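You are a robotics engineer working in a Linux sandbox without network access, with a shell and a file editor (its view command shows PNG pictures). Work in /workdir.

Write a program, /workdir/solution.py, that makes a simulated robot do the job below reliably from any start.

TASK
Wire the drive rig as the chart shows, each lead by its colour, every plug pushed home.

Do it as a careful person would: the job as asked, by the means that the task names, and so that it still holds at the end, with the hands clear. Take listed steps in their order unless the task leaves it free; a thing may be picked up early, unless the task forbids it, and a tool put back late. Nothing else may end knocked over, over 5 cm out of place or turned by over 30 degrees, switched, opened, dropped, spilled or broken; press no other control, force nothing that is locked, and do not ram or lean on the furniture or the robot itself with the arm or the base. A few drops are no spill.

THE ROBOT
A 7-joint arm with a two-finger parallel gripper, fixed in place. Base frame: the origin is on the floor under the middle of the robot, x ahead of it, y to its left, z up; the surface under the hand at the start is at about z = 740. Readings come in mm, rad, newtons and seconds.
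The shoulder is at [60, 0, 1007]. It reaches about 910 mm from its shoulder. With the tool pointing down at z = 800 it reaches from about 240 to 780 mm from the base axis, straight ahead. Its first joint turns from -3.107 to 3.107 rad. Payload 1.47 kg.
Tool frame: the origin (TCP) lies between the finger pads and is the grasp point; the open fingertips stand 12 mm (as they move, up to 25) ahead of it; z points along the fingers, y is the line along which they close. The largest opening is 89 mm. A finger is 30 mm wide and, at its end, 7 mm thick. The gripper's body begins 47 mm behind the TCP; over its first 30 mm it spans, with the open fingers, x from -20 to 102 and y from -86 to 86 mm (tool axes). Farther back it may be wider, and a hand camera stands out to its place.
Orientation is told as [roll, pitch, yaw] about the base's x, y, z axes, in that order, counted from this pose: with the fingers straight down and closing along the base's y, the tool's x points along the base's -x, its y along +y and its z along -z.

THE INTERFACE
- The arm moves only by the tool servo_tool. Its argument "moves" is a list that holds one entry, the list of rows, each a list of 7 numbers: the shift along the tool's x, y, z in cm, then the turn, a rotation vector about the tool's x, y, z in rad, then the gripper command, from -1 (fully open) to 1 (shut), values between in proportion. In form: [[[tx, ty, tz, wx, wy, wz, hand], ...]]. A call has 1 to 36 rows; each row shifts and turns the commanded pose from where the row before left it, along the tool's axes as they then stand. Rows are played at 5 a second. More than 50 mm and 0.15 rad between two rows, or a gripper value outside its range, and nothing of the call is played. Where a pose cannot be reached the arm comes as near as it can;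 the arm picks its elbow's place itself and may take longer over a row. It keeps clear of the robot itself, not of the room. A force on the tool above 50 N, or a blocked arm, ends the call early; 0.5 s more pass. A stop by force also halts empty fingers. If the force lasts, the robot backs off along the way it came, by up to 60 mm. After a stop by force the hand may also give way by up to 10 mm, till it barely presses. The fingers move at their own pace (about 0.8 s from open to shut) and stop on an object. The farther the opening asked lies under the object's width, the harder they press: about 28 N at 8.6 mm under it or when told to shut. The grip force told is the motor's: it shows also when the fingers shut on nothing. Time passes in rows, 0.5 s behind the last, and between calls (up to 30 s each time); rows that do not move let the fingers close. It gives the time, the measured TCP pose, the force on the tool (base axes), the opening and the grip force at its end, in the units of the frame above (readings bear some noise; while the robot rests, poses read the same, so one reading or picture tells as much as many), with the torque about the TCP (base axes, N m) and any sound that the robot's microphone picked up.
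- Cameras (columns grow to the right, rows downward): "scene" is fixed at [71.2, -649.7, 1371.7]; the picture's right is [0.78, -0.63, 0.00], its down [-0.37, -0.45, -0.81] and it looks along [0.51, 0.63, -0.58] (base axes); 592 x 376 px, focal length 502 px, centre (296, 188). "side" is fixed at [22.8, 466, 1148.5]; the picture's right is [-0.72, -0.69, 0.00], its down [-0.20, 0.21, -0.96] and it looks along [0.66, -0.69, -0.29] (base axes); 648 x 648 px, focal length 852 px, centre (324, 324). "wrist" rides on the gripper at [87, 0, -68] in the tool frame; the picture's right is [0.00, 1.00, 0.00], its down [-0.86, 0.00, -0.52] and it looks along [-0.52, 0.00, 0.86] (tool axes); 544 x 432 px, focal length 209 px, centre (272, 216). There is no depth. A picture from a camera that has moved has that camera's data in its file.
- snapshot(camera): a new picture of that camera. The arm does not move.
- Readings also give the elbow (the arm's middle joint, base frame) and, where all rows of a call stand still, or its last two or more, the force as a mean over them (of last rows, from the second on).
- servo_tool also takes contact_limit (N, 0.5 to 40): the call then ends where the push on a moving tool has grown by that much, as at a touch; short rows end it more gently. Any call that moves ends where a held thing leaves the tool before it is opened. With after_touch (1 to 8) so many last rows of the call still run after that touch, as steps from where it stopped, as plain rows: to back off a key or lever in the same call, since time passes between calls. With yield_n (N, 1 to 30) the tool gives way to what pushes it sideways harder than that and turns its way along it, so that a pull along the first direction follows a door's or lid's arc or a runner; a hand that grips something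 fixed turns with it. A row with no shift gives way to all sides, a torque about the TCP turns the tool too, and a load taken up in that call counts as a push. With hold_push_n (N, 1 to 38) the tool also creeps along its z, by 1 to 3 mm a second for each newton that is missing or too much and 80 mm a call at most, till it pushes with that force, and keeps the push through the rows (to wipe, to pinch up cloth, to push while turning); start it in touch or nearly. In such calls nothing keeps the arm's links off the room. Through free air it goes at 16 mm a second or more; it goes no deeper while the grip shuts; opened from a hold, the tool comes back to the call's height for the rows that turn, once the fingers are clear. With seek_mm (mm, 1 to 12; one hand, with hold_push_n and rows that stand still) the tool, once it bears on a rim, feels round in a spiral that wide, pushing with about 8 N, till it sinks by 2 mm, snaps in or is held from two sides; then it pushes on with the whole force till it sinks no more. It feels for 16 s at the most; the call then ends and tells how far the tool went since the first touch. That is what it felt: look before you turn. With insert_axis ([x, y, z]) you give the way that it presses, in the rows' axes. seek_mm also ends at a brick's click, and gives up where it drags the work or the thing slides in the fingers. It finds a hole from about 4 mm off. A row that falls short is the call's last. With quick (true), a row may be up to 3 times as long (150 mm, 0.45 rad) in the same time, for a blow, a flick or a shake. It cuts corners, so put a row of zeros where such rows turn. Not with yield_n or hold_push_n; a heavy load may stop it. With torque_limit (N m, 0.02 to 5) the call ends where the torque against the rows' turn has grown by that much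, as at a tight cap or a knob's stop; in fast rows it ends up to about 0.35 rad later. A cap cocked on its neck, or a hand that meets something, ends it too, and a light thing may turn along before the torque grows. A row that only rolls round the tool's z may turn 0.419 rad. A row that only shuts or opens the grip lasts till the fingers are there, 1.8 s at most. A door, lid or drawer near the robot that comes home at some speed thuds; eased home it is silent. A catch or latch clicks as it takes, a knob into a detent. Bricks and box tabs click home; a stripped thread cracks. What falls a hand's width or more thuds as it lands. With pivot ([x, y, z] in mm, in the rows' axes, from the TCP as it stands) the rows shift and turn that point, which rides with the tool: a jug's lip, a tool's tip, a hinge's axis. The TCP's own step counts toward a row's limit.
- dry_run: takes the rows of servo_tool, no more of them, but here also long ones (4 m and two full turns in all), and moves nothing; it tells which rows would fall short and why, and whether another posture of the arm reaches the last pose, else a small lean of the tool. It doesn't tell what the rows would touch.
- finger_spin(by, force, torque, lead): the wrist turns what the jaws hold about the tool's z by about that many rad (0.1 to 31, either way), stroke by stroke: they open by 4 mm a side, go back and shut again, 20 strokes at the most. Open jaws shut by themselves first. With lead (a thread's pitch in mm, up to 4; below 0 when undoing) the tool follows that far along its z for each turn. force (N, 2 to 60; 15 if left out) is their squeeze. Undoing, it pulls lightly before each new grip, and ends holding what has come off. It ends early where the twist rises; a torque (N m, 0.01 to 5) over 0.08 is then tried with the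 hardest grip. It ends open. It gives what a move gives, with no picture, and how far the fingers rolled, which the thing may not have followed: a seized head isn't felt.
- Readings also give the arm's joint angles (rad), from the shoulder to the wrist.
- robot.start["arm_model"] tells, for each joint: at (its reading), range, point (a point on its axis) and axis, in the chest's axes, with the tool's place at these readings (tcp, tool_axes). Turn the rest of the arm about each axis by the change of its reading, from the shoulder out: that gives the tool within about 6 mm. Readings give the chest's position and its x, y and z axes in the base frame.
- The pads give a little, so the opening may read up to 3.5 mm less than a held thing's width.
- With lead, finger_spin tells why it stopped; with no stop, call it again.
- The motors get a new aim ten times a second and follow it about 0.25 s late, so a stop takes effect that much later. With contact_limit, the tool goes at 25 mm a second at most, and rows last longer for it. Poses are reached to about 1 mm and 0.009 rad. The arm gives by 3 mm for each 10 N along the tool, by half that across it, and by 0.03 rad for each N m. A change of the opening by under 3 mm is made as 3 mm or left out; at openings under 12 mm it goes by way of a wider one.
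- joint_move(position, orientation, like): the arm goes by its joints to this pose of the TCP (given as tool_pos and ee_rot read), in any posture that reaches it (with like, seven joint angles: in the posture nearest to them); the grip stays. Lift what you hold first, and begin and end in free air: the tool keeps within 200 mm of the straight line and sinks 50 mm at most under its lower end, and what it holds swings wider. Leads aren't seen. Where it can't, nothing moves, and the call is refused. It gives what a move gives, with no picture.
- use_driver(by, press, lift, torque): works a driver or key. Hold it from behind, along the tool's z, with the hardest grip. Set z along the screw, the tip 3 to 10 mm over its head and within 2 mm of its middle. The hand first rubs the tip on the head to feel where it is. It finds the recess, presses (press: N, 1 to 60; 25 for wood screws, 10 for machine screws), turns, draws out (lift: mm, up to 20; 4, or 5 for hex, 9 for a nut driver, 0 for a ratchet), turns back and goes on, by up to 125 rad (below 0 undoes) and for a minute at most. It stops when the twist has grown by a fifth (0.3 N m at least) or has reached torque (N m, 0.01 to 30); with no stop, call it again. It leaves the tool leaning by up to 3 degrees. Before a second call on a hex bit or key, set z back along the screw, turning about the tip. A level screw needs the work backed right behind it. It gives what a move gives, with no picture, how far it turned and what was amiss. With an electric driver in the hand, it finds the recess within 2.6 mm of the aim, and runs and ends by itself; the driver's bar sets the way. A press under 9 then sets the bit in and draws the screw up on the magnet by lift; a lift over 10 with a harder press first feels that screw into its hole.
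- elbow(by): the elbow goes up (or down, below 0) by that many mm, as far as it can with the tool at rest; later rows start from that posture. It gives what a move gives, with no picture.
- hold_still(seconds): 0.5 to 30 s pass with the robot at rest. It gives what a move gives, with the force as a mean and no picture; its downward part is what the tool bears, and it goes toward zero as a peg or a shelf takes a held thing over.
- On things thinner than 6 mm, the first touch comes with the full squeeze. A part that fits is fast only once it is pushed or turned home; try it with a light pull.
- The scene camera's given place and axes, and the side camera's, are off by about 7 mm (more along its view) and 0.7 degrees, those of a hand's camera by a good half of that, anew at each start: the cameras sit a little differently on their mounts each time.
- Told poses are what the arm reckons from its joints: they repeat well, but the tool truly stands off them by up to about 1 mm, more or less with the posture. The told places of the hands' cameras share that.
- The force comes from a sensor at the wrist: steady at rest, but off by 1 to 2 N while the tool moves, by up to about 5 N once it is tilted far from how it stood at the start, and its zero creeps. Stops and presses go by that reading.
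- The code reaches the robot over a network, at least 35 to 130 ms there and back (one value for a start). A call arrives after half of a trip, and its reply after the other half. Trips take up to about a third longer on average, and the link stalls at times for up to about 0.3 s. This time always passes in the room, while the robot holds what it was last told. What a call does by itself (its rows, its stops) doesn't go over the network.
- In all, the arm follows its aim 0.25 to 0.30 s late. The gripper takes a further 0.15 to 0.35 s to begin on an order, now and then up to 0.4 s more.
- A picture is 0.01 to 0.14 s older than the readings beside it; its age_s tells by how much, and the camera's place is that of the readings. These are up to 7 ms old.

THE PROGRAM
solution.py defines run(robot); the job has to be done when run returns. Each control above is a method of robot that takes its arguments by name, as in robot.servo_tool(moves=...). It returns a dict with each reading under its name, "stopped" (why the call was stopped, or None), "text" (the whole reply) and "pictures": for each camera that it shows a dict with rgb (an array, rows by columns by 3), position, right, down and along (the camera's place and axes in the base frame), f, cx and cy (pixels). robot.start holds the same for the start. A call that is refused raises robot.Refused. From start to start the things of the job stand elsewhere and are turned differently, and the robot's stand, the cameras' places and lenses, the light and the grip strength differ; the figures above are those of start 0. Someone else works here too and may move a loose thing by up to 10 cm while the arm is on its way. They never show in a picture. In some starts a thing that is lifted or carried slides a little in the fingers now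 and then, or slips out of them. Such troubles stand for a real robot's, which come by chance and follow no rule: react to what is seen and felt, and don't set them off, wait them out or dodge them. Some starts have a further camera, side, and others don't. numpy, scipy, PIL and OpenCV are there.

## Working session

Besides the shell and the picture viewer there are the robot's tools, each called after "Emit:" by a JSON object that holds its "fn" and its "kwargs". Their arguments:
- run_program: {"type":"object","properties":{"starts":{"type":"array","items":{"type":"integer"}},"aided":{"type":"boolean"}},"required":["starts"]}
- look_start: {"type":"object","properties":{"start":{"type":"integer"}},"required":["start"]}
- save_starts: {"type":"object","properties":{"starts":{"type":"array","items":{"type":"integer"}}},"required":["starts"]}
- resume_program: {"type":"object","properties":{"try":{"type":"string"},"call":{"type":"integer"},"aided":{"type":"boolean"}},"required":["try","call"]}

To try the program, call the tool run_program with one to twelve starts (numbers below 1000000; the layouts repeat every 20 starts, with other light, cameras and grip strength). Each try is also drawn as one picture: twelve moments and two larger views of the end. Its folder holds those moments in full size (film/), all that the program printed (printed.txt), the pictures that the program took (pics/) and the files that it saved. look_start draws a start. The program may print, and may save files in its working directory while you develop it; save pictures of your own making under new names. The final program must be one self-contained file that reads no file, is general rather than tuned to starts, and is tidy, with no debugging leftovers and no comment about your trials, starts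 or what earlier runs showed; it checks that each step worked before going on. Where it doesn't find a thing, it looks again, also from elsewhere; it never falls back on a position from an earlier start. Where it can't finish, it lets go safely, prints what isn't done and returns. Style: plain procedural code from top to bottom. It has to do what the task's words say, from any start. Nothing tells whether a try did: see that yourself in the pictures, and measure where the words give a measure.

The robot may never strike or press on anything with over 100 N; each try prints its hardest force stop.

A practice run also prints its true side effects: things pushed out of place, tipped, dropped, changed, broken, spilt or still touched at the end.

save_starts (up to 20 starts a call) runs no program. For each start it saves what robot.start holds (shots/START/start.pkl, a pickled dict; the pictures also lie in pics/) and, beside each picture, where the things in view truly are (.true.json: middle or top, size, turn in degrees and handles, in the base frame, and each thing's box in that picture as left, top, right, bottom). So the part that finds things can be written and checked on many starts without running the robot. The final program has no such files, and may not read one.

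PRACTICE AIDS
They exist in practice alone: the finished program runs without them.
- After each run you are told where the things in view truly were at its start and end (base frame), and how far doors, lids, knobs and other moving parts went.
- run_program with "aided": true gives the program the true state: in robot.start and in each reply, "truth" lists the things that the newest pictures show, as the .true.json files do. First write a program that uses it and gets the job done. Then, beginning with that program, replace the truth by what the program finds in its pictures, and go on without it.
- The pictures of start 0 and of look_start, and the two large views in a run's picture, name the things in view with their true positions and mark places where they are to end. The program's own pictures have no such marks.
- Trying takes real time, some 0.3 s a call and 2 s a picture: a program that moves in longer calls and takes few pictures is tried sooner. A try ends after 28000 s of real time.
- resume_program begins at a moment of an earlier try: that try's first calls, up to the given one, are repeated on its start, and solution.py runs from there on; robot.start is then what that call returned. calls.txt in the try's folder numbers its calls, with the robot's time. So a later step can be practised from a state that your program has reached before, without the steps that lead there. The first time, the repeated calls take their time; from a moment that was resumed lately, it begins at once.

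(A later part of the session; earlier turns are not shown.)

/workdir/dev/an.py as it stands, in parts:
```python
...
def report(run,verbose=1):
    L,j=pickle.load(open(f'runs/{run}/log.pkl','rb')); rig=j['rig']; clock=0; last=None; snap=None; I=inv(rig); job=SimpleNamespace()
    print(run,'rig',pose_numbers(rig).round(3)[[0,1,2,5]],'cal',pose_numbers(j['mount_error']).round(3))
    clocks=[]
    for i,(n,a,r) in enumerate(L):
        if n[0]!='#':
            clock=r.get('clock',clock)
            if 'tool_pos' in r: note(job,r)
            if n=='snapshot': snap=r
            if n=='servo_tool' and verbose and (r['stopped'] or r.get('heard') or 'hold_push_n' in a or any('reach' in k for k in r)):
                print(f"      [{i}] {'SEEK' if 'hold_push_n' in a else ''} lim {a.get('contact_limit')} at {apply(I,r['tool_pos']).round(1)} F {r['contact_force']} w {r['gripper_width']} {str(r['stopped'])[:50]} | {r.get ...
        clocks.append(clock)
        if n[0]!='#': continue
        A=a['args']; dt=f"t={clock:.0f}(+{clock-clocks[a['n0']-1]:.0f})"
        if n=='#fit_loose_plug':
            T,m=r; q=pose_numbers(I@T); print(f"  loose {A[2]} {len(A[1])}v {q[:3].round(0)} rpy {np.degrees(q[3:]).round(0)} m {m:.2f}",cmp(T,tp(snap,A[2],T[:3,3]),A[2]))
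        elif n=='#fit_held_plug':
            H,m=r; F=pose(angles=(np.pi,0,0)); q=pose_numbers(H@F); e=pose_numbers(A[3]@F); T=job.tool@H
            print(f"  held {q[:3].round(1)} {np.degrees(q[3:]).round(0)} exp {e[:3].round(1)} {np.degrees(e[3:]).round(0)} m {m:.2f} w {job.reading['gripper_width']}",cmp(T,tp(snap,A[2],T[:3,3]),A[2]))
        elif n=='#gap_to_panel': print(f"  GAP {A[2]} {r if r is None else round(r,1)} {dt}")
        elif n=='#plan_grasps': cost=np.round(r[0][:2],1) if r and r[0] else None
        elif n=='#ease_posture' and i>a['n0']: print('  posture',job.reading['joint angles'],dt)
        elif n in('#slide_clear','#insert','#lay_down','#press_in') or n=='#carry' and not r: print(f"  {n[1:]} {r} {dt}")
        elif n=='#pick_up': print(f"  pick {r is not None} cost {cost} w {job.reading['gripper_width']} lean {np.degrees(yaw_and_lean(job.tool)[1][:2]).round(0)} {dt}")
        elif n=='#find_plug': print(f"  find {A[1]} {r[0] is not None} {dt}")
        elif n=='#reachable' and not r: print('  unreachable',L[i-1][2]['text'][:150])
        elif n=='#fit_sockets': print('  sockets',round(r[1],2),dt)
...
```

```bash
cd /workdir && sed -i "s/cost=np.round(r\[0\]\[:2\],1) if r and r\[0\] else None/cost=np.round(r[0][:2],1) if r and r[0] else None/" dev/an.py && for s in 4 5 6 7 8 9 13; do python3 dev/an.py 011_start$s | grep -E 'start|loose|pick|lay_down|insert False|press_in|posture|False|REACH' | grep -v -e 'slide' | awk '/loose/{l=$0; sub(/ m .*/,"",l); next} /pick/{print l, $0; next} {print}' | cut -c1-150 | sed 's/ lean.*t=/ t=/; s/  */ /g' | awk '{k=$2 $4 $5; if(/pick False/&&k==pk){c++; if(c>0) next} else c=0; pk=k; print}' | head -34; done
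```

```text
011_start4 rig [ 509.962 -175.067 739.98 -0.002] cal [ 1.286 -1.432 4.189 0.003 -0.002 -0.006]
 loose blue 3v [-46. 103. 9.] rpy [ -0. 2. -95.] pick True cost [12. 12.] w 15.6 t=65(+20)
 loose blue 3v [-94. 108. 8.] rpy [ -0. 1. -99.] pick True cost [0.4 0.4] w 15.3 t=143(+17)
 loose orange 3v [-73. -45. 8.] rpy [ 1. 4. 83.] pick True cost [1.6 1.6] w 20.4 t=188(+15)
 loose orange 3v [-120. -40. 7.] rpy [ 1. 1. 85.] pick True cost [0.8 0.8] w 20.1 t=247(+17)
 loose green 3v [173. 36. 8.] rpy [ -2. 2. 121.] pick True cost [0.8 0.8] w 15.3 t=325(+18)
 press_in None t=389(+13)
 loose green 3v [172. 23. 8.] rpy [ 1. 1. 64.] pick True cost [0.4 0.4] w 15.3 t=427(+17)
 loose red 2v [109. 173. 8.] rpy [ 1. 1. -84.] pick False cost None w 0.0 t=493(+17)
 loose red 2v [109. 170. 7.] rpy [ 0. 1. -87.] pick False cost None w 0.0 t=519(+16)
 loose red 2v [109. 169. 7.] rpy [ -0. 2. -88.] pick False cost None w 0.0 t=543(+16)
 loose red 2v [110. 166. 7.] rpy [ 0. 2. -88.] pick False cost None w 0.0 t=568(+16)
 loose red 2v [110. 163. 8.] rpy [ 0. 2. -86.] pick False cost None w 0.0 t=592(+16)
 loose red 2v [111. 162. 7.] rpy [ 0. 0. -87.] pick False cost None w 0.0 t=616(+15)
 loose red 2v [111. 160. 7.] rpy [ -0. 2. -89.] pick False cost None w 0.0 t=639(+15)
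 loose red 3v [115. 155. 7.] rpy [ -0. 1. -87.] pick True cost [16.4 16.4] w 16.5 t=666(+20)
 loose red 3v [149. 177. 7.] rpy [ 0. 3. -57.] pick True cost [0.8 0.8] w 15.3 t=739(+16)
 press_in None t=808(+14)
011_start5 rig [ 509.431 -174.63 740.845 -0.002] cal [ 2.824 0.425 0.013 -0.009 -0.006 0.008]
 loose blue 3v [-47. 123. 9.] rpy [ -5. 5. -61.] pick True cost [9.7 9.7] w 15.5 t=69(+19)
 [56] SEEK lim None at [-36.7 308.4 66.7] F [-1.2, -0.6, -1.0] w 15.3 stopped in row 3: it sank and bears again, or is h | [6.5, 0.5, 6.4] OUT 
 posture [-0.003, -0.368, 0.002, 2.086, 0.0, 1.422, 0.005] t=110(+7)
 loose blue 3v [-88. 102. 9.] rpy [ -3. 4. -69.] pick True cost [0.4 0.4] w 15.3 t=134(+18)
 loose orange 2v [-27. -52. 7.] rpy [ 0. 1. 96.] pick False cost None w 0.0 t=180(+16)
 loose orange 2v [-28. -51. 7.] rpy [ 1. 1. 96.] pick False cost None w 0.0 t=203(+15)
 loose orange 2v [-28. -50. 7.] rpy [ 0. 1. 94.] pick False cost None w 0.0 t=226(+16)
 loose orange 2v [-28. -49. 7.] rpy [ 1. 1. 96.] pick False cost None w 0.0 t=249(+16)
 loose orange 2v [-29. -48. 8.] rpy [ 2. 2. 93.] pick False cost None w 0.0 t=273(+16)
 loose orange 2v [-29. -46. 7.] rpy [ 0. 2. 94.] pick False cost None w 0.0 t=319(+16)
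 loose orange 2v [-29. -45. 7.] rpy [ 0. 2. 95.] pick False cost None w 0.0 t=342(+16)
 loose orange 2v [-29. -44. 7.] rpy [ 1. 1. 94.] pick False cost None w 0.0 t=365(+16)
 loose orange 2v [-30. -44. 7.] rpy [-0. 2. 94.] pick False cost None w 0.0 t=386(+15)
 loose orange 2v [-30. -43. 7.] rpy [ 0. 2. 94.] pick False cost None w 0.0 t=409(+15)
 loose orange 2v [-30. -41. 8.] rpy [-1. -1. 94.] pick False cost None w 0.0 t=432(+16)
 loose orange 2v [-30. -40. 8.] rpy [-1. -1. 94.] pick False cost None w 0.0 t=477(+16)
 loose orange 2v [-31. -39. 7.] rpy [ 0. 2. 95.] pick False cost None w 0.0 t=501(+17)
 loose orange 2v [-32. -39. 7.] rpy [-1. 2. 95.] pick False cost None w 0.0 t=524(+16)
 loose green 3v [155. -47. 7.] rpy [-0. 1. 77.] pick True cost [0.8 0.8] w 14.8 t=579(+18)
 loose green 2v [ 86. -34. 9.] rpy [-12. 6. 118.] pick False cost None w 24.8 t=619(+0)
 loose green 2v [ 87. -34. 10.] rpy [ 78. -5. 116.] pick False cost None w 24.8 t=643(+0)
 loose green 2v [ 86. -34. 10.] rpy [-14. 6. 118.] pick False cost None w 24.8 t=668(+0)
 loose green 2v [ 87. -34. 10.] rpy [ 79. -10. 113.] pick False cost None w 24.8 t=741(+0)
 loose green 2v [ 86. -34. 9.] rpy [ 80. 2. 118.] pick False cost None w 24.8 t=764(+0)
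 loose red 2v [96. 95. 7.] rpy [ -0. 0. -93.] pick False cost None w 0.0 t=820(+12)
 loose red 2v [96. 94. 7.] rpy [ 1. 1. -95.] pick False cost None w 0.0 t=883(+16)
 loose red 2v [100. 91. 7.] rpy [ 0. 2. -100.] pick False cost None w 0.0 t=908(+16)
 loose red 2v [100. 90. 7.] rpy [ -0. 1. -98.] pick False cost None w 0.0 t=933(+16)
011_start6 rig [ 409.631 -125.456 739.686 -0.001] cal [ 0.163 -0.35 2.248 0.011 0.004 -0.006]
 loose blue 3v [-43. 110. 8.] rpy [ 1. 3. -117.] pick True cost [11.4 11.4] w 16.3 t=82(+23)
 press_in None t=131(+14)
 loose blue 3v [-84. 137. 7.] rpy [ -0. 1. -111.] pick True cost [0.8 0.8] w 15.1 t=165(+17)
 loose orange 3v [ -42. -130. 7.] rpy [ 0. 1. 90.] pick True cost [5.8 5.8] w 20.4 t=215(+19)
 posture [0.005, -0.515, -0.002, 2.196, -0.005, 1.454, 0.0] t=261(+6)
 loose orange 3v [ -90. -132. 7.] rpy [ 0. 2. 92.] pick True cost [0.8 0.8] w 20.1 t=285(+16)
 loose green 3v [160. -65. 7.] rpy [ 0. 1. 65.] pick True cost [0.8 0.8] w 15.1 t=370(+18)
 loose green 2v [ 90. -40. 10.] rpy [ 74. 5. 126.] pick False cost None w 24.8 t=412(+0)
 loose green 2v [ 89. -40. 9.] rpy [ 64. 0. 123.] pick False cost None w 24.8 t=439(+0)
 loose green 2v [ 90. -40. 11.] rpy [-20. 5. 125.] pick False cost None w 0.0 t=516(+20)
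 posture [-0.003, -0.506, 0.01, 2.192, -0.003, 1.456, 0.009] t=524(+8)
 loose green 2v [100. -34. 9.] rpy [ 73. 2. 116.] pick False cost None w 0.0 t=555(+17)
 loose green 2v [106. -32. 10.] rpy [ 67. 3. 114.] pick False cost None w 0.0 t=579(+15)
 loose green 2v [112. -29. 10.] rpy [ 69. 4. 114.] pick False cost None w 0.0 t=604(+16)
 loose green 3v [116. -28. 10.] rpy [ 49. 1. 107.] pick True cost [11.9 11.9] w 15.6 t=637(+20)
 loose red 3v [146. 71. 7.] rpy [ 1. 1. -69.] pick True cost [0.8 0.8] w 15.1 t=698(+16)
 loose red 3v [162. 138. 8.] rpy [ 0. 4. -49.] pick True cost [0.6 0.6] w 15.1 t=762(+16)
011_start7 rig [ 408.774 -225.742 740.205 -0.002] cal [ 0.315 -1.306 -7.079 -0.004 0.002 0. ]
 loose blue 3v [-73. 20. 7.] rpy [ 0. 3. -75.] pick True cost [0.8 0.8] w 15.2 t=65(+18)
 loose blue 3v [-127. 9. 8.] rpy [ 89. 1. -102.] pick True cost [15.8 0.8] w 14.0 t=131(+22)
 lay_down None t=146(+13)
 loose blue 3v [-99. 32. 7.] rpy [ -0. 1. -58.] pick True cost [0.8 0.8] w 15.2 t=170(+17)
 loose orange 2v [ -31. -112. 7.] rpy [ 1. 0. 95.] pick False cost None w 0.0 t=222(+17)
 loose orange 2v [ -32. -106. 7.] rpy [-1. -0. 95.] pick False cost None w 0.0 t=289(+14)
 loose orange 2v [ -33. -105. 7.] rpy [-1. 1. 94.] pick False cost None w 0.0 t=358(+16)
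 loose orange 2v [ -34. -104. 7.] rpy [ 1. 1. 94.] pick False cost None w 0.0 t=402(+15)
 loose orange 2v [ -35. -101. 7.] rpy [-1. -0. 94.] pick False cost None w 0.0 t=447(+16)
 loose orange 2v [-36. -99. 7.] rpy [ 1. 1. 94.] pick False cost None w 0.0 t=469(+15)
 loose orange 2v [-36. -98. 7.] rpy [-1. -0. 95.] pick False cost None w 0.0 t=490(+14)
 loose orange 2v [-36. -97. 7.] rpy [ 1. -1. 95.] pick False cost None w 0.0 t=512(+15)
 loose orange 2v [-36. -96. 7.] rpy [ 1. -1. 94.] pick False cost None w 0.0 t=556(+15)
 loose green 3v [161. -56. 7.] rpy [ 0. 1. 109.] pick True cost [0.8 0.8] w 15.2 t=609(+19)
 loose green 2v [ 89. -74. 9.] rpy [ 4. 12. 118.] pick False cost None w 24.8 t=648(+0)
 loose green 2v [ 91. -75. 8.] rpy [ 3. 6. 120.] pick False cost None w 0.0 t=778(+0)
 loose red 3v [135. 72. 7.] rpy [ -0. 3. -99.] pick True cost [3.4 3.4] w 15.2 t=842(+17)
 loose red 3v [150. 136. 8.] rpy [ 4. 4. -68.] pick True cost [0.8 0.8] w 15.2 t=895(+12)
011_start8 rig [509.274 -75.235 740.164 -0.001] cal [-1.908 0.774 0.929 0.003 -0.005 0.001]
 loose blue 3v [-70. 11. 8.] rpy [ -1. 1. -62.] pick True cost [0.4 0.4] w 15.2 t=77(+16)
 loose blue 3v [-112. -10. 7.] rpy [ -0. 1. -66.] pick True cost [0.8 0.8] w 15.2 t=138(+17)
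 loose orange 2v [ -36. -106. 7.] rpy [ 0. -1. 110.] pick False cost None w 0.0 t=183(+15)
 loose orange 2v [ -37. -103. 7.] rpy [ 1. 2. 111.] pick False cost None w 0.0 t=227(+16)
 posture [0.016, -0.37, -0.017, 2.084, -0.003, 1.424, -0.003] t=265(+6)
 loose orange 2v [ -32. -102. 7.] rpy [ 1. 2. 110.] pick False cost None w 0.0 t=288(+15)
 loose orange 2v [ -33. -101. 7.] rpy [ -1. 2. 109.] pick False cost None w 0.0 t=310(+15)
 loose orange 2v [-34. -99. 7.] rpy [ 0. 1. 107.] pick False cost None w 0.0 t=333(+16)
 loose orange 2v [-34. -98. 7.] rpy [ 0. 0. 107.] pick False cost None w 0.0 t=355(+15)
 loose orange 2v [-35. -97. 7.] rpy [ 1. 0. 106.] pick False cost None w 0.0 t=398(+15)
 loose orange 2v [-35. -96. 7.] rpy [ -0. 1. 107.] pick False cost None w 0.0 t=421(+16)
 loose orange 2v [-36. -94. 7.] rpy [ 2. 2. 108.] pick False cost None w 0.0 t=442(+15)
 loose orange 2v [-37. -92. 8.] rpy [ 2. 2. 109.] pick False cost [18.5 18.5] w 0.0 t=463(+14)
 loose orange 2v [-37. -91. 7.] rpy [ 1. 2. 108.] pick False cost None w 0.0 t=508(+16)
 loose orange 3v [-38. -89. 7.] rpy [ -0. 1. 109.] pick False cost None w 0.0 t=543(+28)
 loose green 2v [ 13. 277. 52.] rpy [-24. -6. 176.] pick False cost None w 0.0 t=569(+0)
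 loose green 2v [ 3. 283. 42.] rpy [ 94. -5. 175.] pick False cost None w 0.0 t=599(+0)
 loose green 3v [132. 47. 7.] rpy [-0. 2. 73.] pick True cost [4.3 4.3] w 16.0 t=656(+17)
 press_in None t=704(+14)
 loose green 3v [178. 48. 8.] rpy [ 1. 2. 49.] pick True cost [0.8 0.8] w 15.2 t=737(+15)
 loose red 3v [141. 158. 8.] rpy [ -1. -2. -77.] pick True cost [4.5 4.5] w 16.0 t=797(+14)
 loose red 2v [108. 164. 7.] rpy [ 1. 2. -91.] pick False cost None w 0.0 t=858(+15)
 loose red 2v [110. 162. 7.] rpy [ 1. -2. -90.] pick False cost None w 0.0 t=905(+15)
 loose red 2v [110. 161. 7.] rpy [ -0. 2. -90.] pick False cost None w 0.0 t=930(+15)
011_start9 rig [360.012 -24.339 739.585 0. ] cal [-0.643 -1.505 7.696 -0.007 0.001 -0.001]
 loose blue 3v [-73. 120. 7.] rpy [ -0. 0. -99.] pick True cost [0.8 0.8] w 14.8 t=92(+21)
 loose blue 3v [-120. 128. 7.] rpy [ -1. 2. -102.] pick True cost [0.8 0.8] w 15.2 t=162(+15)
 loose orange 3v [-53. -20. 7.] rpy [-0. 2. 64.] pick True cost [6. 6.] w 21.2 t=213(+18)
 loose orange 3v [-96. 1. 7.] rpy [ 0. 1. 73.] pick True cost [0.8 0.8] w 20.0 t=272(+15)
 loose green 2v [ 14. 278. 52.] rpy [ 66. -5. 178.] pick False cost None w 30.0 t=357(+0)
 loose green 3v [151. -59. 7.] rpy [ 1. 2. 123.] pick True cost [0.8 0.8] w 15.2 t=448(+20)
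 loose green 2v [165. -18. 12.] rpy [-55. 9. 38.] pick False cost [15.5 15.5] w 0.0 t=512(+16)
 loose green 3v [160. -17. 10.] rpy [-79. 6. 45.] pick True cost [16.2 1.2] w 14.0 t=544(+22)
 lay_down None t=572(+15)
 loose green 3v [ -75. -210. 8.] rpy [1. 4. 3.] pick True cost [0.6 0.6] w 15.2 t=593(+14)
 loose red 3v [140. 104. 7.] rpy [ -1. 2. -93.] pick True cost [0.9 0.9] w 15.2 t=642(+13)
 loose red 3v [163. 139. 8.] rpy [ 0. 7. -60.] pick True cost [0.5 0.5] w 15.2 t=702(+14)
011_start13 rig [ 359.194 -124.791 740.338 -0.001] cal [-0.138 2.824 -2.723 0.002 -0.001 -0. ]
 loose blue 2v [-32. 111. 9.] rpy [ -1. 1. -124.] pick False cost [23.5 23.5] w 0.0 t=82(+15)
 loose blue 2v [-31. 109. 8.] rpy [ -1. 2. -124.] pick False cost [29.5 14.5] w 0.0 t=104(+15)
 loose blue 2v [-32. 108. 8.] rpy [ -1. 3. -123.] pick False cost [29.5 14.5] w 0.0 t=125(+15)
 unreachable would fall short: row 25, 26 (row 25: joint 4, 7 at its end (1 is at the shoulder); short by 19.0 mm and 0.0 rad; another posture of the
 loose blue 3v [-32. 106. 7.] rpy [ 1. 1. -122.] pick False cost None w 0.0 t=162(+30)
 loose blue 2v [-32. 105. 9.] rpy [ -1. 2. -122.] pick False cost None w 0.0 t=184(+16)
 loose blue 2v [-32. 103. 8.] rpy [ -1. 2. -121.] pick False cost [30. 15.] w 0.0 t=205(+15)
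 loose blue 2v [-33. 102. 8.] rpy [ -0. 1. -121.] pick False cost None w 0.0 t=229(+17)
 loose blue 2v [-32. 101. 8.] rpy [ -0. 1. -121.] pick False cost None w 0.0 t=251(+16)
 loose blue 2v [-32. 100. 8.] rpy [ -0. 1. -122.] pick False cost None w 0.0 t=274(+16)
 loose blue 2v [-32. 98. 7.] rpy [ -0. -1. -120.] pick False cost None w 0.0 t=298(+14)
 loose blue 2v [-33. 96. 8.] rpy [ -1. 2. -119.] pick False cost None w 0.0 t=365(+16)
 loose blue 2v [-33. 95. 8.] rpy [ -1. 1. -119.] pick False cost None w 0.0 t=387(+16)
 loose blue 2v [-33. 94. 8.] rpy [ 3. 1. -117.] pick False cost None w 0.0 t=408(+14)
 loose blue 3v [-34. 93. 7.] rpy [ 1. 1. -117.] pick False cost None w 0.0 t=446(+32)
 loose orange 3v [-97. -37. 7.] rpy [ 1. 0. 110.] pick True cost [0.4 0.4] w 20.1 t=470(+17)
 posture [-0.002, -0.675, 0.007, 2.302, -0.002, 1.517, -0.002] t=512(+5)
 loose orange 3v [-141. -55. 7.] rpy [ 1. 1. 113.] pick True cost [0.8 0.8] w 20.1 t=537(+18)
 loose green 3v [128. -98. 7.] rpy [-0. 1. 86.] pick True cost [6.6 6.6] w 15.6 t=593(+21)
 lay_down None t=618(+10)
 loose green 3v [-40. -87. 8.] rpy [-2. 2. 21.] pick False cost [2.4 2.4] w 25.2 t=630(+6)
 loose green 3v [-41. -87. 7.] rpy [-2. 2. 21.] pick False cost [2.5 2.5] w 25.2 t=679(+5)
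 loose green 3v [-40. -87. 8.] rpy [-5. 2. 21.] pick False cost [2.7 2.7] w 25.2 t=694(+5)
 loose green 3v [-40. -86. 7.] rpy [-2. -0. 20.] pick False cost [2.7 2.7] w 25.2 t=761(+5)
 loose green 3v [-40. -87. 7.] rpy [-2. 1. 21.] pick False cost [2.7 2.7] w 25.2 t=776(+5)
 loose green 3v [-40. -86. 8.] rpy [-3. 1. 21.] pick False cost [2.6 2.6] w 25.2 t=791(+5)
 loose green 3v [-40. -87. 8.] rpy [-7. 1. 19.] pick False cost [3. 3.] w 25.2 t=806(+5)
 loose green 3v [-40. -86. 7.] rpy [-6. 0. 19.] pick False cost [2.8 2.8] w 25.2 t=821(+5)
 loose green 2v [ 13. 279. 61.] rpy [-69. -0. 179.] pick False cost None w 25.2 t=845(+0)
 loose green 3v [-40. -87. 8.] rpy [-6. 1. 21.] pick False cost [2.9 2.9] w 25.2 t=912(+5)
```

```bash
cd /workdir && ls && ls src dev runs && wc -l src/*.py && cat src/a_head.py src/b_move.py
```

```text
dev
pics
runs
shots
solution.py
src
start0
v
dev:
an.py
ba.py
base.py
cur.py
det.py
e1.py
ed.py
geo.py
loose.pkl
mg.py
mk.sh
mont.py
ov.py
rd.py
sh.py
t1.py
t10.py
t11.py
t2.py
t3.py
t4.py
t5.py
t6.py
t7.py
t8.py
t9.py
wrap.py
x1.py
x_survey.py
xp.py

runs:
002_start0
003_start0
004_start0
005_start0
006_start0
007_start0
007_start1
007_start2
008_start0
009_start0
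010_start1
010_start11
010_start13
010_start2
010_start3
010_start4
011_start13
011_start2
011_start4
011_start5
011_start6
011_start7
011_start8
011_start9

src:
a_head.py
b_move.py
c_pic.py
d_rig.py
e_plug.py
f_grasp.py
g_job.py
  130 src/a_head.py
  123 src/b_move.py
   79 src/c_pic.py
  148 src/d_rig.py
  156 src/e_plug.py
  239 src/f_grasp.py
  198 src/g_job.py
 1073 total
"""Wire the drive rig as its chart shows.

The wrist camera is calibrated on the scene, the rig is measured by its sockets, and each plug is
found by fitting a model to its outline, gripped from above and pushed home.
Lengths are in mm, angles in rad, and poses are 4 x 4 matrices.
"""
from contextlib import suppress
from itertools import combinations, product
from types import SimpleNamespace

import cv2
import numpy as np
from numpy.linalg import inv, norm
from scipy.optimize import least_squares
from scipy.spatial.transform import Rotation

# The chart: the two sockets that each lead joins.
WIRING = {
    "blue": ("speed OUT", "drive SPEED"),
    "orange": ("motor POWER", "drive MOTOR"),
    "green": ("drive ENC", "motor ENC"),
    "red": ("drive POWER", "supply 24 V"),
}

# The rig, in its own frame: the origin is on the table under the drive's BUS socket,
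# x points into the front panels and y along them. Sockets are (y, width, height).
TABLE_Z = 740.0
SOCKET_Z = 42.0
SOCKETS = {
    "speed OUT": (310.8, 13, 9), "supply 12 V": (219.5, 6, 6), "supply 24 V": (171.0, 6, 6),
    "drive POWER": (84.5, 6, 6), "drive SPEED": (42.0, 13, 9), "drive BUS": (0.0, 13, 9),
    "drive ENC": (-42.0, 13, 9), "drive MOTOR": (-84.5, 15, 8),
    "motor ENC": (-180.5, 13, 9), "motor POWER": (-228.5, 15, 8),
}
UNITS = np.array([  # boxes: lowest and highest corner
    [[0, 276, 0], [56, 346, 72]], [[0, 140, 0], [80, 250, 74]],
    [[0, -110, 0], [70, 110, 72]], [[2, -108, 0], [68, 108, 85]],
    [[0, -257, 0], [45, -152, 72]], [[45, -272, 0], [115, -138, 70]],
    [[58, -272, 0], [102, -138, 80]], [[72, -305, 0], [90, -272, 55]],
], float)
GAPS = (263.0, 125.0, -131.0)  # between the units, along y
CHART_LEAN, CHART_HEIGHT = 0.3, 290.0

# A plug, in its own frame: the origin is the middle of its body, x points to its nose.
# Sizes are (length, width, height).
BODY = {"blue": (25, 15, 14), "green": (25, 15, 14), "orange": (25, 20, 14), "red": (25, 15, 14)}
NOSE = {"blue": [(11.7, 12, 8), (1.8, 10.5, 3)], "green": [(11.7, 12, 8), (1.8, 10.5, 3)],
        "orange": [(12, 14, 7)], "red": [(10, 5.5, 5.5)]}
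ROUNDING = 1.8
GOOD_MATCH = 0.8

# The robot.
DOWN = np.diag([-1.0, 1.0, -1.0])
SHOULDER = np.array([60.0, 0.0, 1007.0])
FULL_OPENING = 89.0
FINGER_TIP = 25.0
ARM_GIVE = 0.5  # mm for each newton of a level push
TRAVEL_HEIGHT, CARRY_HEIGHT = 160.0, 135.0
TABLE_CHROMA = np.array([-0.21, 0.2])


# ---------------------------------------------------------------- geometry

def pose(position=(0, 0, 0), angles=(0, 0, 0)):
    """The pose, or stack of poses, with this position and (roll, pitch, yaw)."""
    turn = Rotation.from_euler("xyz", angles).as_matrix()
    result = np.zeros(np.broadcast_shapes(np.shape(position)[:-1], turn.shape[:-2]) + (4, 4))
    result[..., :3, :3], result[..., :3, 3], result[..., 3, 3] = turn, position, 1
    return result


def pose_numbers(frame):
    return np.r_[frame[:3, 3], Rotation.from_matrix(frame[:3, :3]).as_euler("xyz")]


def apply(frame, points):
    """Points given in a frame, or in a stack of frames, in the axes that the frame stands in."""
    shift = frame[..., None, :3, 3] if frame.ndim > 2 else frame[:3, 3]
    return np.asarray(points, float) @ np.swapaxes(frame[..., :3, :3], -1, -2) + shift


def unit(vectors):
    return vectors / np.maximum(norm(vectors, axis=-1, keepdims=True), 1e-9)


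def wrap(angle):
    return (angle + np.pi) % (2 * np.pi) - np.pi


def grid(xs, ys, zs):
    return np.stack(np.meshgrid(xs, ys, zs, indexing="ij"), -1).reshape(-1, 3).astype(float)


def box_distance(points, boxes):
    """Distance of each point from the nearest box, below zero inside it."""
    nearest = np.full(points.shape[:-1], np.inf)
    for low, high in boxes:
        beyond = np.maximum(low - points, points - high)
        nearest = np.minimum(nearest, norm(np.maximum(beyond, 0), axis=-1) + np.minimum(beyond.max(-1), 0))
    return nearest


def hidden(eye, points, boxes):
    """Whether a box stands between the eye and each point."""
    result = np.zeros(points.shape[:-1], bool)
    way = points - eye + 1e-6
    for low, high in boxes:
        first, second = (low - eye) / way, (high - eye) / way
        enter, leave = np.minimum(first, second).max(-1), np.maximum(first, second).min(-1)
        result |= (enter < leave) & (enter < 1) & (leave > 0)
    return result


def climb(score, starts, spread, rounds=30, size=60):
    """Improve each start by an evolution strategy; return the best result and its score."""
    random = np.random.default_rng(0)
    mean = np.array(starts, float)
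    count, dims = mean.shape
    shape = np.tile(np.diag(np.square(spread, dtype=float)), (count, 1, 1))
    for _ in range(rounds):
        root = np.linalg.cholesky(shape + 1e-12 * np.eye(dims))
        steps = random.normal(size=(count, size, dims)) @ np.swapaxes(root, 1, 2)
        scores = score((mean[:, None] + steps).reshape(-1, dims)).reshape(count, size)
        best = np.take_along_axis(steps, np.argsort(-scores)[:, :size // 5, None], 1)
        shape = 0.5 * shape + 0.5 * np.swapaxes(best, 1, 2) @ best / best.shape[1]
        mean += best.mean(1)
    scores = score(mean)
    return mean[np.argmax(scores)], scores.max()


# ---------------------------------------------------------------- moving the arm

def hand_pose(position, yaw, lean=(0, 0, 0)):
    """A pose of the tool: fingers down, turned by yaw, then leant by a level rotation vector."""
    result = pose(position, (0, 0, yaw))
    result[:3, :3] = Rotation.from_rotvec(lean).as_matrix() @ result[:3, :3] @ DOWN
    return result


def yaw_and_lean(tool):
    axis = np.cross([0, 0, -1], tool[:3, 2])
    lean = unit(axis) * np.arctan2(norm(axis), -tool[2, 2])
    upright = Rotation.from_rotvec(-lean).as_matrix() @ tool[:3, :3] @ DOWN
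    return np.arctan2(upright[1, 0], upright[0, 0]), lean


def bearing(tool):
    return np.arctan2(tool[1, 3] - SHOULDER[1], tool[0, 3] - SHOULDER[0])


def wrist_angle(tool):
    """About where the last joint stands at this pose."""
    return wrap(np.pi + bearing(tool) - yaw_and_lean(tool)[0])


def within_reach(tool):
    """Whether the arm's sixth joint would lie neither too far from the shoulder nor too near."""
    axis = tool[:3, 2]
    flange = tool[:3, 3] - 247 * axis - SHOULDER
    joint = flange - 76 * unit(flange - axis * (flange @ axis))
    return norm(joint) < 638 and norm(flange[:2]) > 185


def shifted(frame, by):
    return pose(by) @ frame


def note(job, reply):
    job.reading = reply
    job.tool = pose(reply["tool_pos"], reply["ee_rot"])
    job.tool[:3, :3] = job.tool[:3, :3] @ DOWN
    return reply


def path_between(start, goal, step, turn=None):
    """Poses from start to goal, at most one row apart."""
    (yaw, lean), (end_yaw, end_lean) = yaw_and_lean(start), yaw_and_lean(goal)
    turn = wrap(end_yaw - yaw) if turn is None else turn
    way = goal[:3, 3] - start[:3, 3]
    count = int(np.ceil(max(norm(way) / step, (abs(turn) + norm(end_lean - lean)) / 0.14, 1)))
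    return [hand_pose(start[:3, 3] + part * way, yaw + part * turn, lean + part * (end_lean - lean))
            for part in np.linspace(0, 1, count + 1)]


def rows_along(job, path):
    steps = [inv(before) @ after for before, after in zip(path, path[1:])]
    return [[*(step[:3, 3] / 10).tolist(), *Rotation.from_matrix(step[:3, :3]).as_rotvec().tolist(), job.grip]
            for step in steps]


def heard(job, sound):
    return sound in str(job.reading.get("heard"))


def follow(job, path, limit=None):
    """Run along a path that begins at the tool; False if a touch or a stop ended it."""
    rows = rows_along(job, path + path[-1:])
    options = {"contact_limit": limit} if limit else {}
    for first in range(0, len(rows), 36):
        note(job, job.robot.servo_tool(moves=[rows[first:first + 36]], **options))
        if heard(job, "pop"):  # some plug has come loose
            job.snapped.clear()
        if job.reading["stopped"]:
            return False
    return True


def move(job, goal, step=40, limit=None):
    return follow(job, path_between(job.tool, goal, step), limit)


def glide(job, start, goal, step, limit):
    """Take out what error is left at the start, then go straight on to the goal."""
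    return follow(job, path_between(job.tool, start, 10)[:-1] + path_between(start, goal, step), limit)


def route(job, goal, height, step=40):
    """A path that rises to the height, crosses over clear of the chart, turning the way the wrist has room for,
    and comes down."""
    start, joint = job.tool, job.reading["joint angles"][6]
    turn = joint + wrap(wrist_angle(start) - joint) - wrist_angle(goal) + bearing(goal) - bearing(start)
    stops = [shifted(end, (0, 0, max(0, job.rig[2, 3] + height - end[2, 3]))) for end in (start, goal)]
    if job.chart is not None and abs(turn) > 0.2:
        room = [-apply(inv(job.chart), stop[:3, 3])[0] for stop in stops]
        stops[1:1] = [shifted(stop, job.rig[:3, 0] * min(0, gap - 115)) for stop, gap in zip(stops, room)]
    stops = [start, *stops, goal]
    path = [start]
    for index, (before, after) in enumerate(zip(stops, stops[1:])):
        if index == len(stops) // 2 - 1:
            path += path_between(before, after, step, turn)[1:]
        elif not np.allclose(before, after):
            path += path_between(before, after, step)[1:]
    return path


def travel(job, goal):
    return follow(job, route(job, goal, TRAVEL_HEIGHT))


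def ease_posture(job):
    """Bring the arm upright again if its first joint has wandered far from the hand's bearing."""
    if abs(job.reading["joint angles"][0] - bearing(job.tool)) > 1.5:
        travel(job, hand_pose((min(430, job.rig[0, 3] - 20), 0, TABLE_Z + 340), np.pi))
        with suppress(job.robot.Refused):
            note(job, job.robot.joint_move(position=job.reading["tool_pos"], orientation=job.reading["ee_rot"],
                                           like=[0, -0.3, 0, 2, 0, 1.4, 0]))


def set_opening(job, width):
    job.grip = 1 - 2 * width / FULL_OPENING
    note(job, job.robot.servo_tool(moves=[[[0, 0, 0, 0, 0, 0, job.grip]] * 2]))
```

```bash
cd /workdir && cat src/f_grasp.py
```

```text
# ---------------------------------------------------------------- finding and gripping a plug

def hand_points(opening):
    """Points on the outside of the hand and wrist, in the tool's frame."""
    half = opening / 2
    boxes = [((-15, side * half, top), (15, side * (half + out), bottom)) for side in (-1, 1)
             for out, top, bottom in ((7, 13, FINGER_TIP), (12, -12, 13), (25, -24, -12))]
    boxes += [((-10, -half - 39, -33), (10, half + 39, -24)), ((-10, -half - 52, -60), (10, half + 52, -33)),
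              ((-26, -52, -100), (26, 52, -45)), ((-37, -52, -160), (37, 52, -100)),
              ((-56, -25, -125), (-26, 25, -82)), ((76, -14, -103), (110, 14, -60)),
              ((26, -14, -150), (100, 14, -95)), ((-45, -45, -300), (45, 45, -160))]
    points = []
    for low, high in np.array(boxes, float):
        spacing = 7 if high[2] > -50 else 14
        solid = grid(*(np.linspace(a, b, int(abs(b - a) / spacing) + 2) for a, b in zip(low, high)))
        points.append(solid[(np.isclose(solid, low) | np.isclose(solid, high)).any(1)])
    return np.concatenate(points)


def clearance(job, tool, points, but=None):
    """How far these points of the hand stay from the rig, its plugs (but one), the chart and the table."""
    local = apply(inv(job.rig) @ tool, points)
    plugs = [seat(name)[:3, 3] + [[-14, -10, -7], [12, 10, 7]] for name in job.plugged - {but}]
    room = min(box_distance(local, [*UNITS, *plugs]).min(), local[points[:, 2] < 0, 2].min() - 3)
    if job.chart is not None:
        room = min(room, box_distance(apply(inv(job.chart) @ tool, points), job.chart_box).min() - 3)
    return room


def reachable(job, path):
    """Whether the arm can follow a path that begins at the tool."""
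    reply = job.robot.dry_run(moves=[rows_along(job, path[:-1:len(path) // 30 + 1] + path[-1:])])
    return "short by" not in reply["text"]


def look_closely(job, point):
    """Two near views of a point, from well apart."""
    hand, options = hand_points(32), []
    lens = inv(job.lens.tool) @ job.lens.camera
    for yaw, tilt, way, height in product((np.pi, np.pi / 2, -np.pi / 2), (0, 0.35), range(8), (165, 205, 250)):
        tool = job.rig @ hand_pose((0, 0, 0), yaw) @ pose(angles=(0, tilt, 0))
        eye = point + [65 * np.cos(way * np.pi / 4), 65 * np.sin(way * np.pi / 4), height]
        tool[:3, 3] = eye - tool[:3, :3] @ lens[:3, 3]
        around = point + grid([-18, 18], [-18, 18], [0])
        pixels = to_pixels(job.lens, apply(inv(tool @ lens), around))
        if within_reach(tool) and (pixels > 20).all() and (pixels < job.lens.centre * [1.9, 1.1]).all():
            local = apply(inv(job.rig), np.r_[[eye], around])
            covered = hidden(local[0], local[1:][box_distance(local[1:], UNITS) > 0], UNITS).sum()
            cost = 0.002 * height + 0.2 * covered + 0.05 * (yaw != np.pi) + job.random.uniform(0, 0.1)
            if clearance(job, tool, hand) > 20:
                options.append((tool, unit(eye - point), yaw, cost))
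    pair = min(combinations(options, 2), default=[], key=lambda two: (
        two[0][3] + two[1][3] + 0.1 * (two[0][2] != two[1][2]) - 1.5 * norm(two[0][1] - two[1][1])))
    return [look_from(job, tool) for tool, *_ in sorted(pair, key=lambda one: norm(one[0][:3, 3] - job.tool[:3, 3]))]


def find_plug(job, colour):
    """A loose plug of this colour, the one nearest the rig first, and the views that show it."""
    stations = [job.rig @ hand_pose((x, y, 200), np.pi, (0, lean, 0))
                for x, lean in ((-105, 0), (70, -0.35)) for y in (-350, -140, 130, 350)]
    stations += [job.rig @ hand_pose((-20, y, 230), 0.6) for y in (-150, 150)]
    last_seen = job.last_seen.get(colour, job.rig[:3, 3])
    for station in sorted(stations, key=lambda tool: norm(tool[:2, 3] + job.rig[:2, 0] * 50 - last_seen[:2])):
        spots = spot_plugs(job, [look_from(job, station)], colour)
        for spot in sorted(spots, key=lambda point: box_distance(apply(inv(job.rig), point), UNITS))[:3]:
            views = look_closely(job, spot)
            nearby = [point for point in spot_plugs(job, views, colour) if norm(point - spot) < 130] if views else []
            for point in sorted(nearby, key=lambda point: norm(point - spot))[:3] + [spot] * bool(views):
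                plug, match = fit_loose_plug(job, views, colour, point)
                if match > GOOD_MATCH:
                    job.last_seen[colour] = plug[:3, 3]
                    find_chart(job, views)
                    return plug, views
    return None, []


def bare_table(job, views, points):
    """How surely these points of the table are seen to be bare, from 0 to 1."""
    return np.max([sample(colour_map(job, view, "table"), project(view, points)) for view in views], 0)


def upright(colour, plug):
    """The same plug described with a broad face up; a round plug has four of them."""
    turns = np.arange(0, 4, 1 if colour == "red" else 2) * np.pi / 2
    return max((plug @ pose(angles=(turn, 0, 0)) for turn in turns), key=lambda frame: frame[2, 2])


def home_pose(job, name, held):
    """Where the tool stands when the plug that it holds is home."""
    return job.rig @ seat(name) @ inv(held)


def fits_in(job, colour, name, held):
    """Whether the hand has room to push the plug well into its socket, held as it is."""
    tool = shifted(home_pose(job, name, held), -0.4 * nose_length(colour) * job.rig[:3, 0])
    return within_reach(tool) and clearance(job, tool, hand_points(BODY[colour][1] + 9), name) > 1


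def plan_grasps(job, colour, name, plug):
    """Grips on a plug that keep the hand clear, best first: (rank, awkwardness, tool pose, opening)."""
    options = []
    for face in range(4):
        turned = plug @ pose(angles=(face * np.pi / 2, 0, 0))
        if turned[2, 2] < 0.3 and abs(plug[2, 0]) < 0.7:
            continue
        width, height = BODY[colour][1:] if face % 2 == 0 else BODY[colour][:0:-1]
        sides = apply(turned, grid(np.linspace(-11, 11, 12), [-width / 2, width / 2], np.linspace(-6, 6, 13) * height / 14))
        for roll, pitch, back in product(np.arange(-6, 7) * 0.087, np.arange(-8, 9) * 0.087, (5, 9)):
            opening = width + 10 + 8 * abs(roll)
            tool = turned @ pose((-back, 0, 0), (np.pi + roll, 0, 0)) @ pose(angles=(0, pitch, 0)) @ pose((0, 0, -18))
            tips = apply(tool, grid([-15, 15], [-opening / 2 - 7, opening / 2 + 7], [FINGER_TIP]))
            lean = np.arccos(-tool[2, 2])
            if lean < 0.8:
                tool = tool @ pose((0, 0, min(0, tips[:, 2].min() - job.rig[2, 3] - 1) / np.cos(lean)))
                local = apply(inv(tool), sides)
                cover = ((abs(local[:, 0]) < 15) & (local[:, 2] < FINGER_TIP)).mean()
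                cost = (roll / 0.12) ** 2 + (pitch / 0.35) ** 2 + lean ** 2 + 5 * (1 - cover)
                if cover > 0.25 and within_reach(tool) and within_reach(shifted(tool, (0, 0, 50))):
                    options.append((cost, tool, opening, face % 2 == 0 or colour == "red"))
    grasps = []
    for cost, tool, opening, right_way in sorted(options, key=lambda option: option[0]):
        if len(grasps) >= 5 and cost > grasps[4][0]:
            break
        hand, above = hand_points(opening), tool @ pose((0, 0, -20))
        room = min(clearance(job, each, hand) for each in (tool, above, shifted(above, (0, 0, 45))))
        if room > 1.5:
            usable = right_way and fits_in(job, colour, name, held_pose(colour, tool, plug))
            cost += (max(0, 8 - room) / 2.5) ** 2
            grasps.append((cost + 15 * (not usable), cost, tool, opening))
            grasps.sort(key=lambda grasp: grasp[0])
    return grasps[:5]


def held_pose(colour, tool, plug):
    """The plug's pose in the tool's frame, with a broad face toward the hand."""
    flip = pose(angles=(np.pi, 0, 0))
    return flip @ upright(colour, flip @ inv(tool) @ plug)


def holding(job, colour):
    return job.grip == 1 and min(BODY[colour][1:]) - 3 < job.reading["gripper_width"] < BODY[colour][1] + 6


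def shut(job):
    set_opening(job, 0)


def let_go(job, colour):
    """Open a little and draw the fingers back along themselves."""
    set_opening(job, BODY[colour][1] + 10)
    move(job, job.tool @ pose((-1.5, 0, -30)), 15)


def plan_slides(job, plug, views):
    """Level shifts that would bring a plug out into the open, best first."""
    heading = np.arctan2(plug[1, 0], plug[0, 0])
    flat = pose([*plug[:2, 3], job.rig[2, 3] + 3], (0, 0, heading))
    outline = apply(inv(job.rig) @ plug, grid([-20, 0, 25], [-8, 8], [0]))
    hand, slides = hand_points(25), []
    for angle, length in product(np.arange(24) * np.pi / 12, (40, 55, 70, 85, 100)):
        shift = length * np.array([np.cos(angle), np.sin(angle), 0])
        grip = hand_pose(flat[:3, 3] + shift + [0, 0, 23], heading + np.pi)
        gaps = [box_distance(outline + part * shift @ job.rig[:3, :3], UNITS).min() for part in np.linspace(0, 1, 6)]
        if min(gaps) >= min(gaps[0] - 1, 5):
            around = apply(shifted(flat, shift), grid(range(-36, 25, 3), range(-24, 25, 3), [0]))
            cost = (0.01 * length + 10 * (1 - bare_table(job, views, around).mean())
                    + 0.2 * max(0, 5 - clearance(job, grip, hand)) + 3 * (not within_reach(grip))
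                    - 0.3 * np.cos(angle - heading))
            slides.append((cost, shift))
    return [shift for _, shift in sorted(slides, key=lambda slide: slide[0])[:4]]


def slide_clear(job, plug, views):
    """Slide a plug that the fingers can't get round into the open, under their shut tips."""
    hand, tips = hand_points(0), grid([-13, 13], [-5, 5], [FINGER_TIP])
    for shift, lean in product(plan_slides(job, plug, views), (0, 0.25, 0.5, 0.75)):
        options = []
        for yaw in np.arange(12) * np.pi / 6:
            for pitch in {lean, -lean}:
                tool = job.rig @ hand_pose((0, 0, 0), yaw) @ pose(angles=(0, pitch, 0))
                corners = tips @ tool[:3, :3].T
                tool[:3, 3] = plug[:3, 3] + [0, 0, 7] - corners[corners[:, 2] < corners[:, 2].min() + 1].mean(0)
                stops = [shifted(tool, by) for by in (0 * shift, shift / 2, shift, (0, 0, 30), (0, 0, 60))]
                room = min(clearance(job, stop, hand) for stop in stops)
                if room > 2 and all(within_reach(stop) for stop in stops):
                    options.append((0.5 * abs(wrist_angle(tool)) - min(room, 8), tool))
        for _, tool in sorted(options, key=lambda option: option[0])[:2]:
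            approach = route(job, shifted(tool, (0, 0, 20)), TRAVEL_HEIGHT, 30)
            if reachable(job, approach + [tool, shifted(tool, shift)]):
                job.grip = 1
                if follow(job, approach) and not move(job, shifted(tool, (0, 0, -8)), 3, 3):
                    rows = rows_along(job, path_between(job.tool, shifted(job.tool, shift), 5))
                    note(job, job.robot.servo_tool(moves=[rows], hold_push_n=5, insert_axis=(-job.tool[2, :3]).tolist()))
                move(job, shifted(job.tool, (0, 0, 40)), 20)
                return True
    return False


def pick_up(job, colour, name, plug, views, worst):
    """Grip the plug after a last look at it; return its pose in the tool's frame, or None.
    If the best grip is more awkward than the worst allowed, the plug is slid clear instead."""
    for last_look in (True, False):
        grasps = plan_grasps(job, colour, name, plug)
        if (not grasps or grasps[0][1] > worst) and slide_clear(job, plug, views):
            return None
        for *_, tool, opening in grasps:
            above = tool @ pose((0, 0, -20))
            lookout = shifted(above, (0, 0, 25))
            approach = route(job, lookout, TRAVEL_HEIGHT, 30) if last_look else path_between(job.tool, lookout, 10)
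            if reachable(job, approach + [above, tool]):
                break
        else:
            slide_clear(job, plug, views)
            return None
        job.grip = 1 - 2 * opening / FULL_OPENING
        if not follow(job, approach):
            return None
        if last_look:
            view = look(job)
            plug, match = fit_loose_plug(job, views + [view], colour, plug[:3, 3])
            if plug_matcher(job, [view], colour)(plug[None])[0] < 0.7 * GOOD_MATCH:
                return None
    if not move(job, above, 10, 6):
        return None
    glide(job, above, tool, 4, 5)
    if norm(job.tool[:3, 3] - tool[:3, 3]) > 5:
        return None
    shut(job)
    if not holding(job, colour):
        let_go(job, colour)
        return None
    held = held_pose(colour, job.tool, plug)
    slack = BODY[colour][1] - job.reading["gripper_width"]
    if abs(slack) < 0.4 if abs(held[1, 2]) > 0.7 else slack > 0.5:  # the fingers are on its other two faces
        held = held_pose(colour, job.tool, plug @ pose(angles=(np.pi / 2, 0, 0)))
    held[1, 3] = 0
    return held
```

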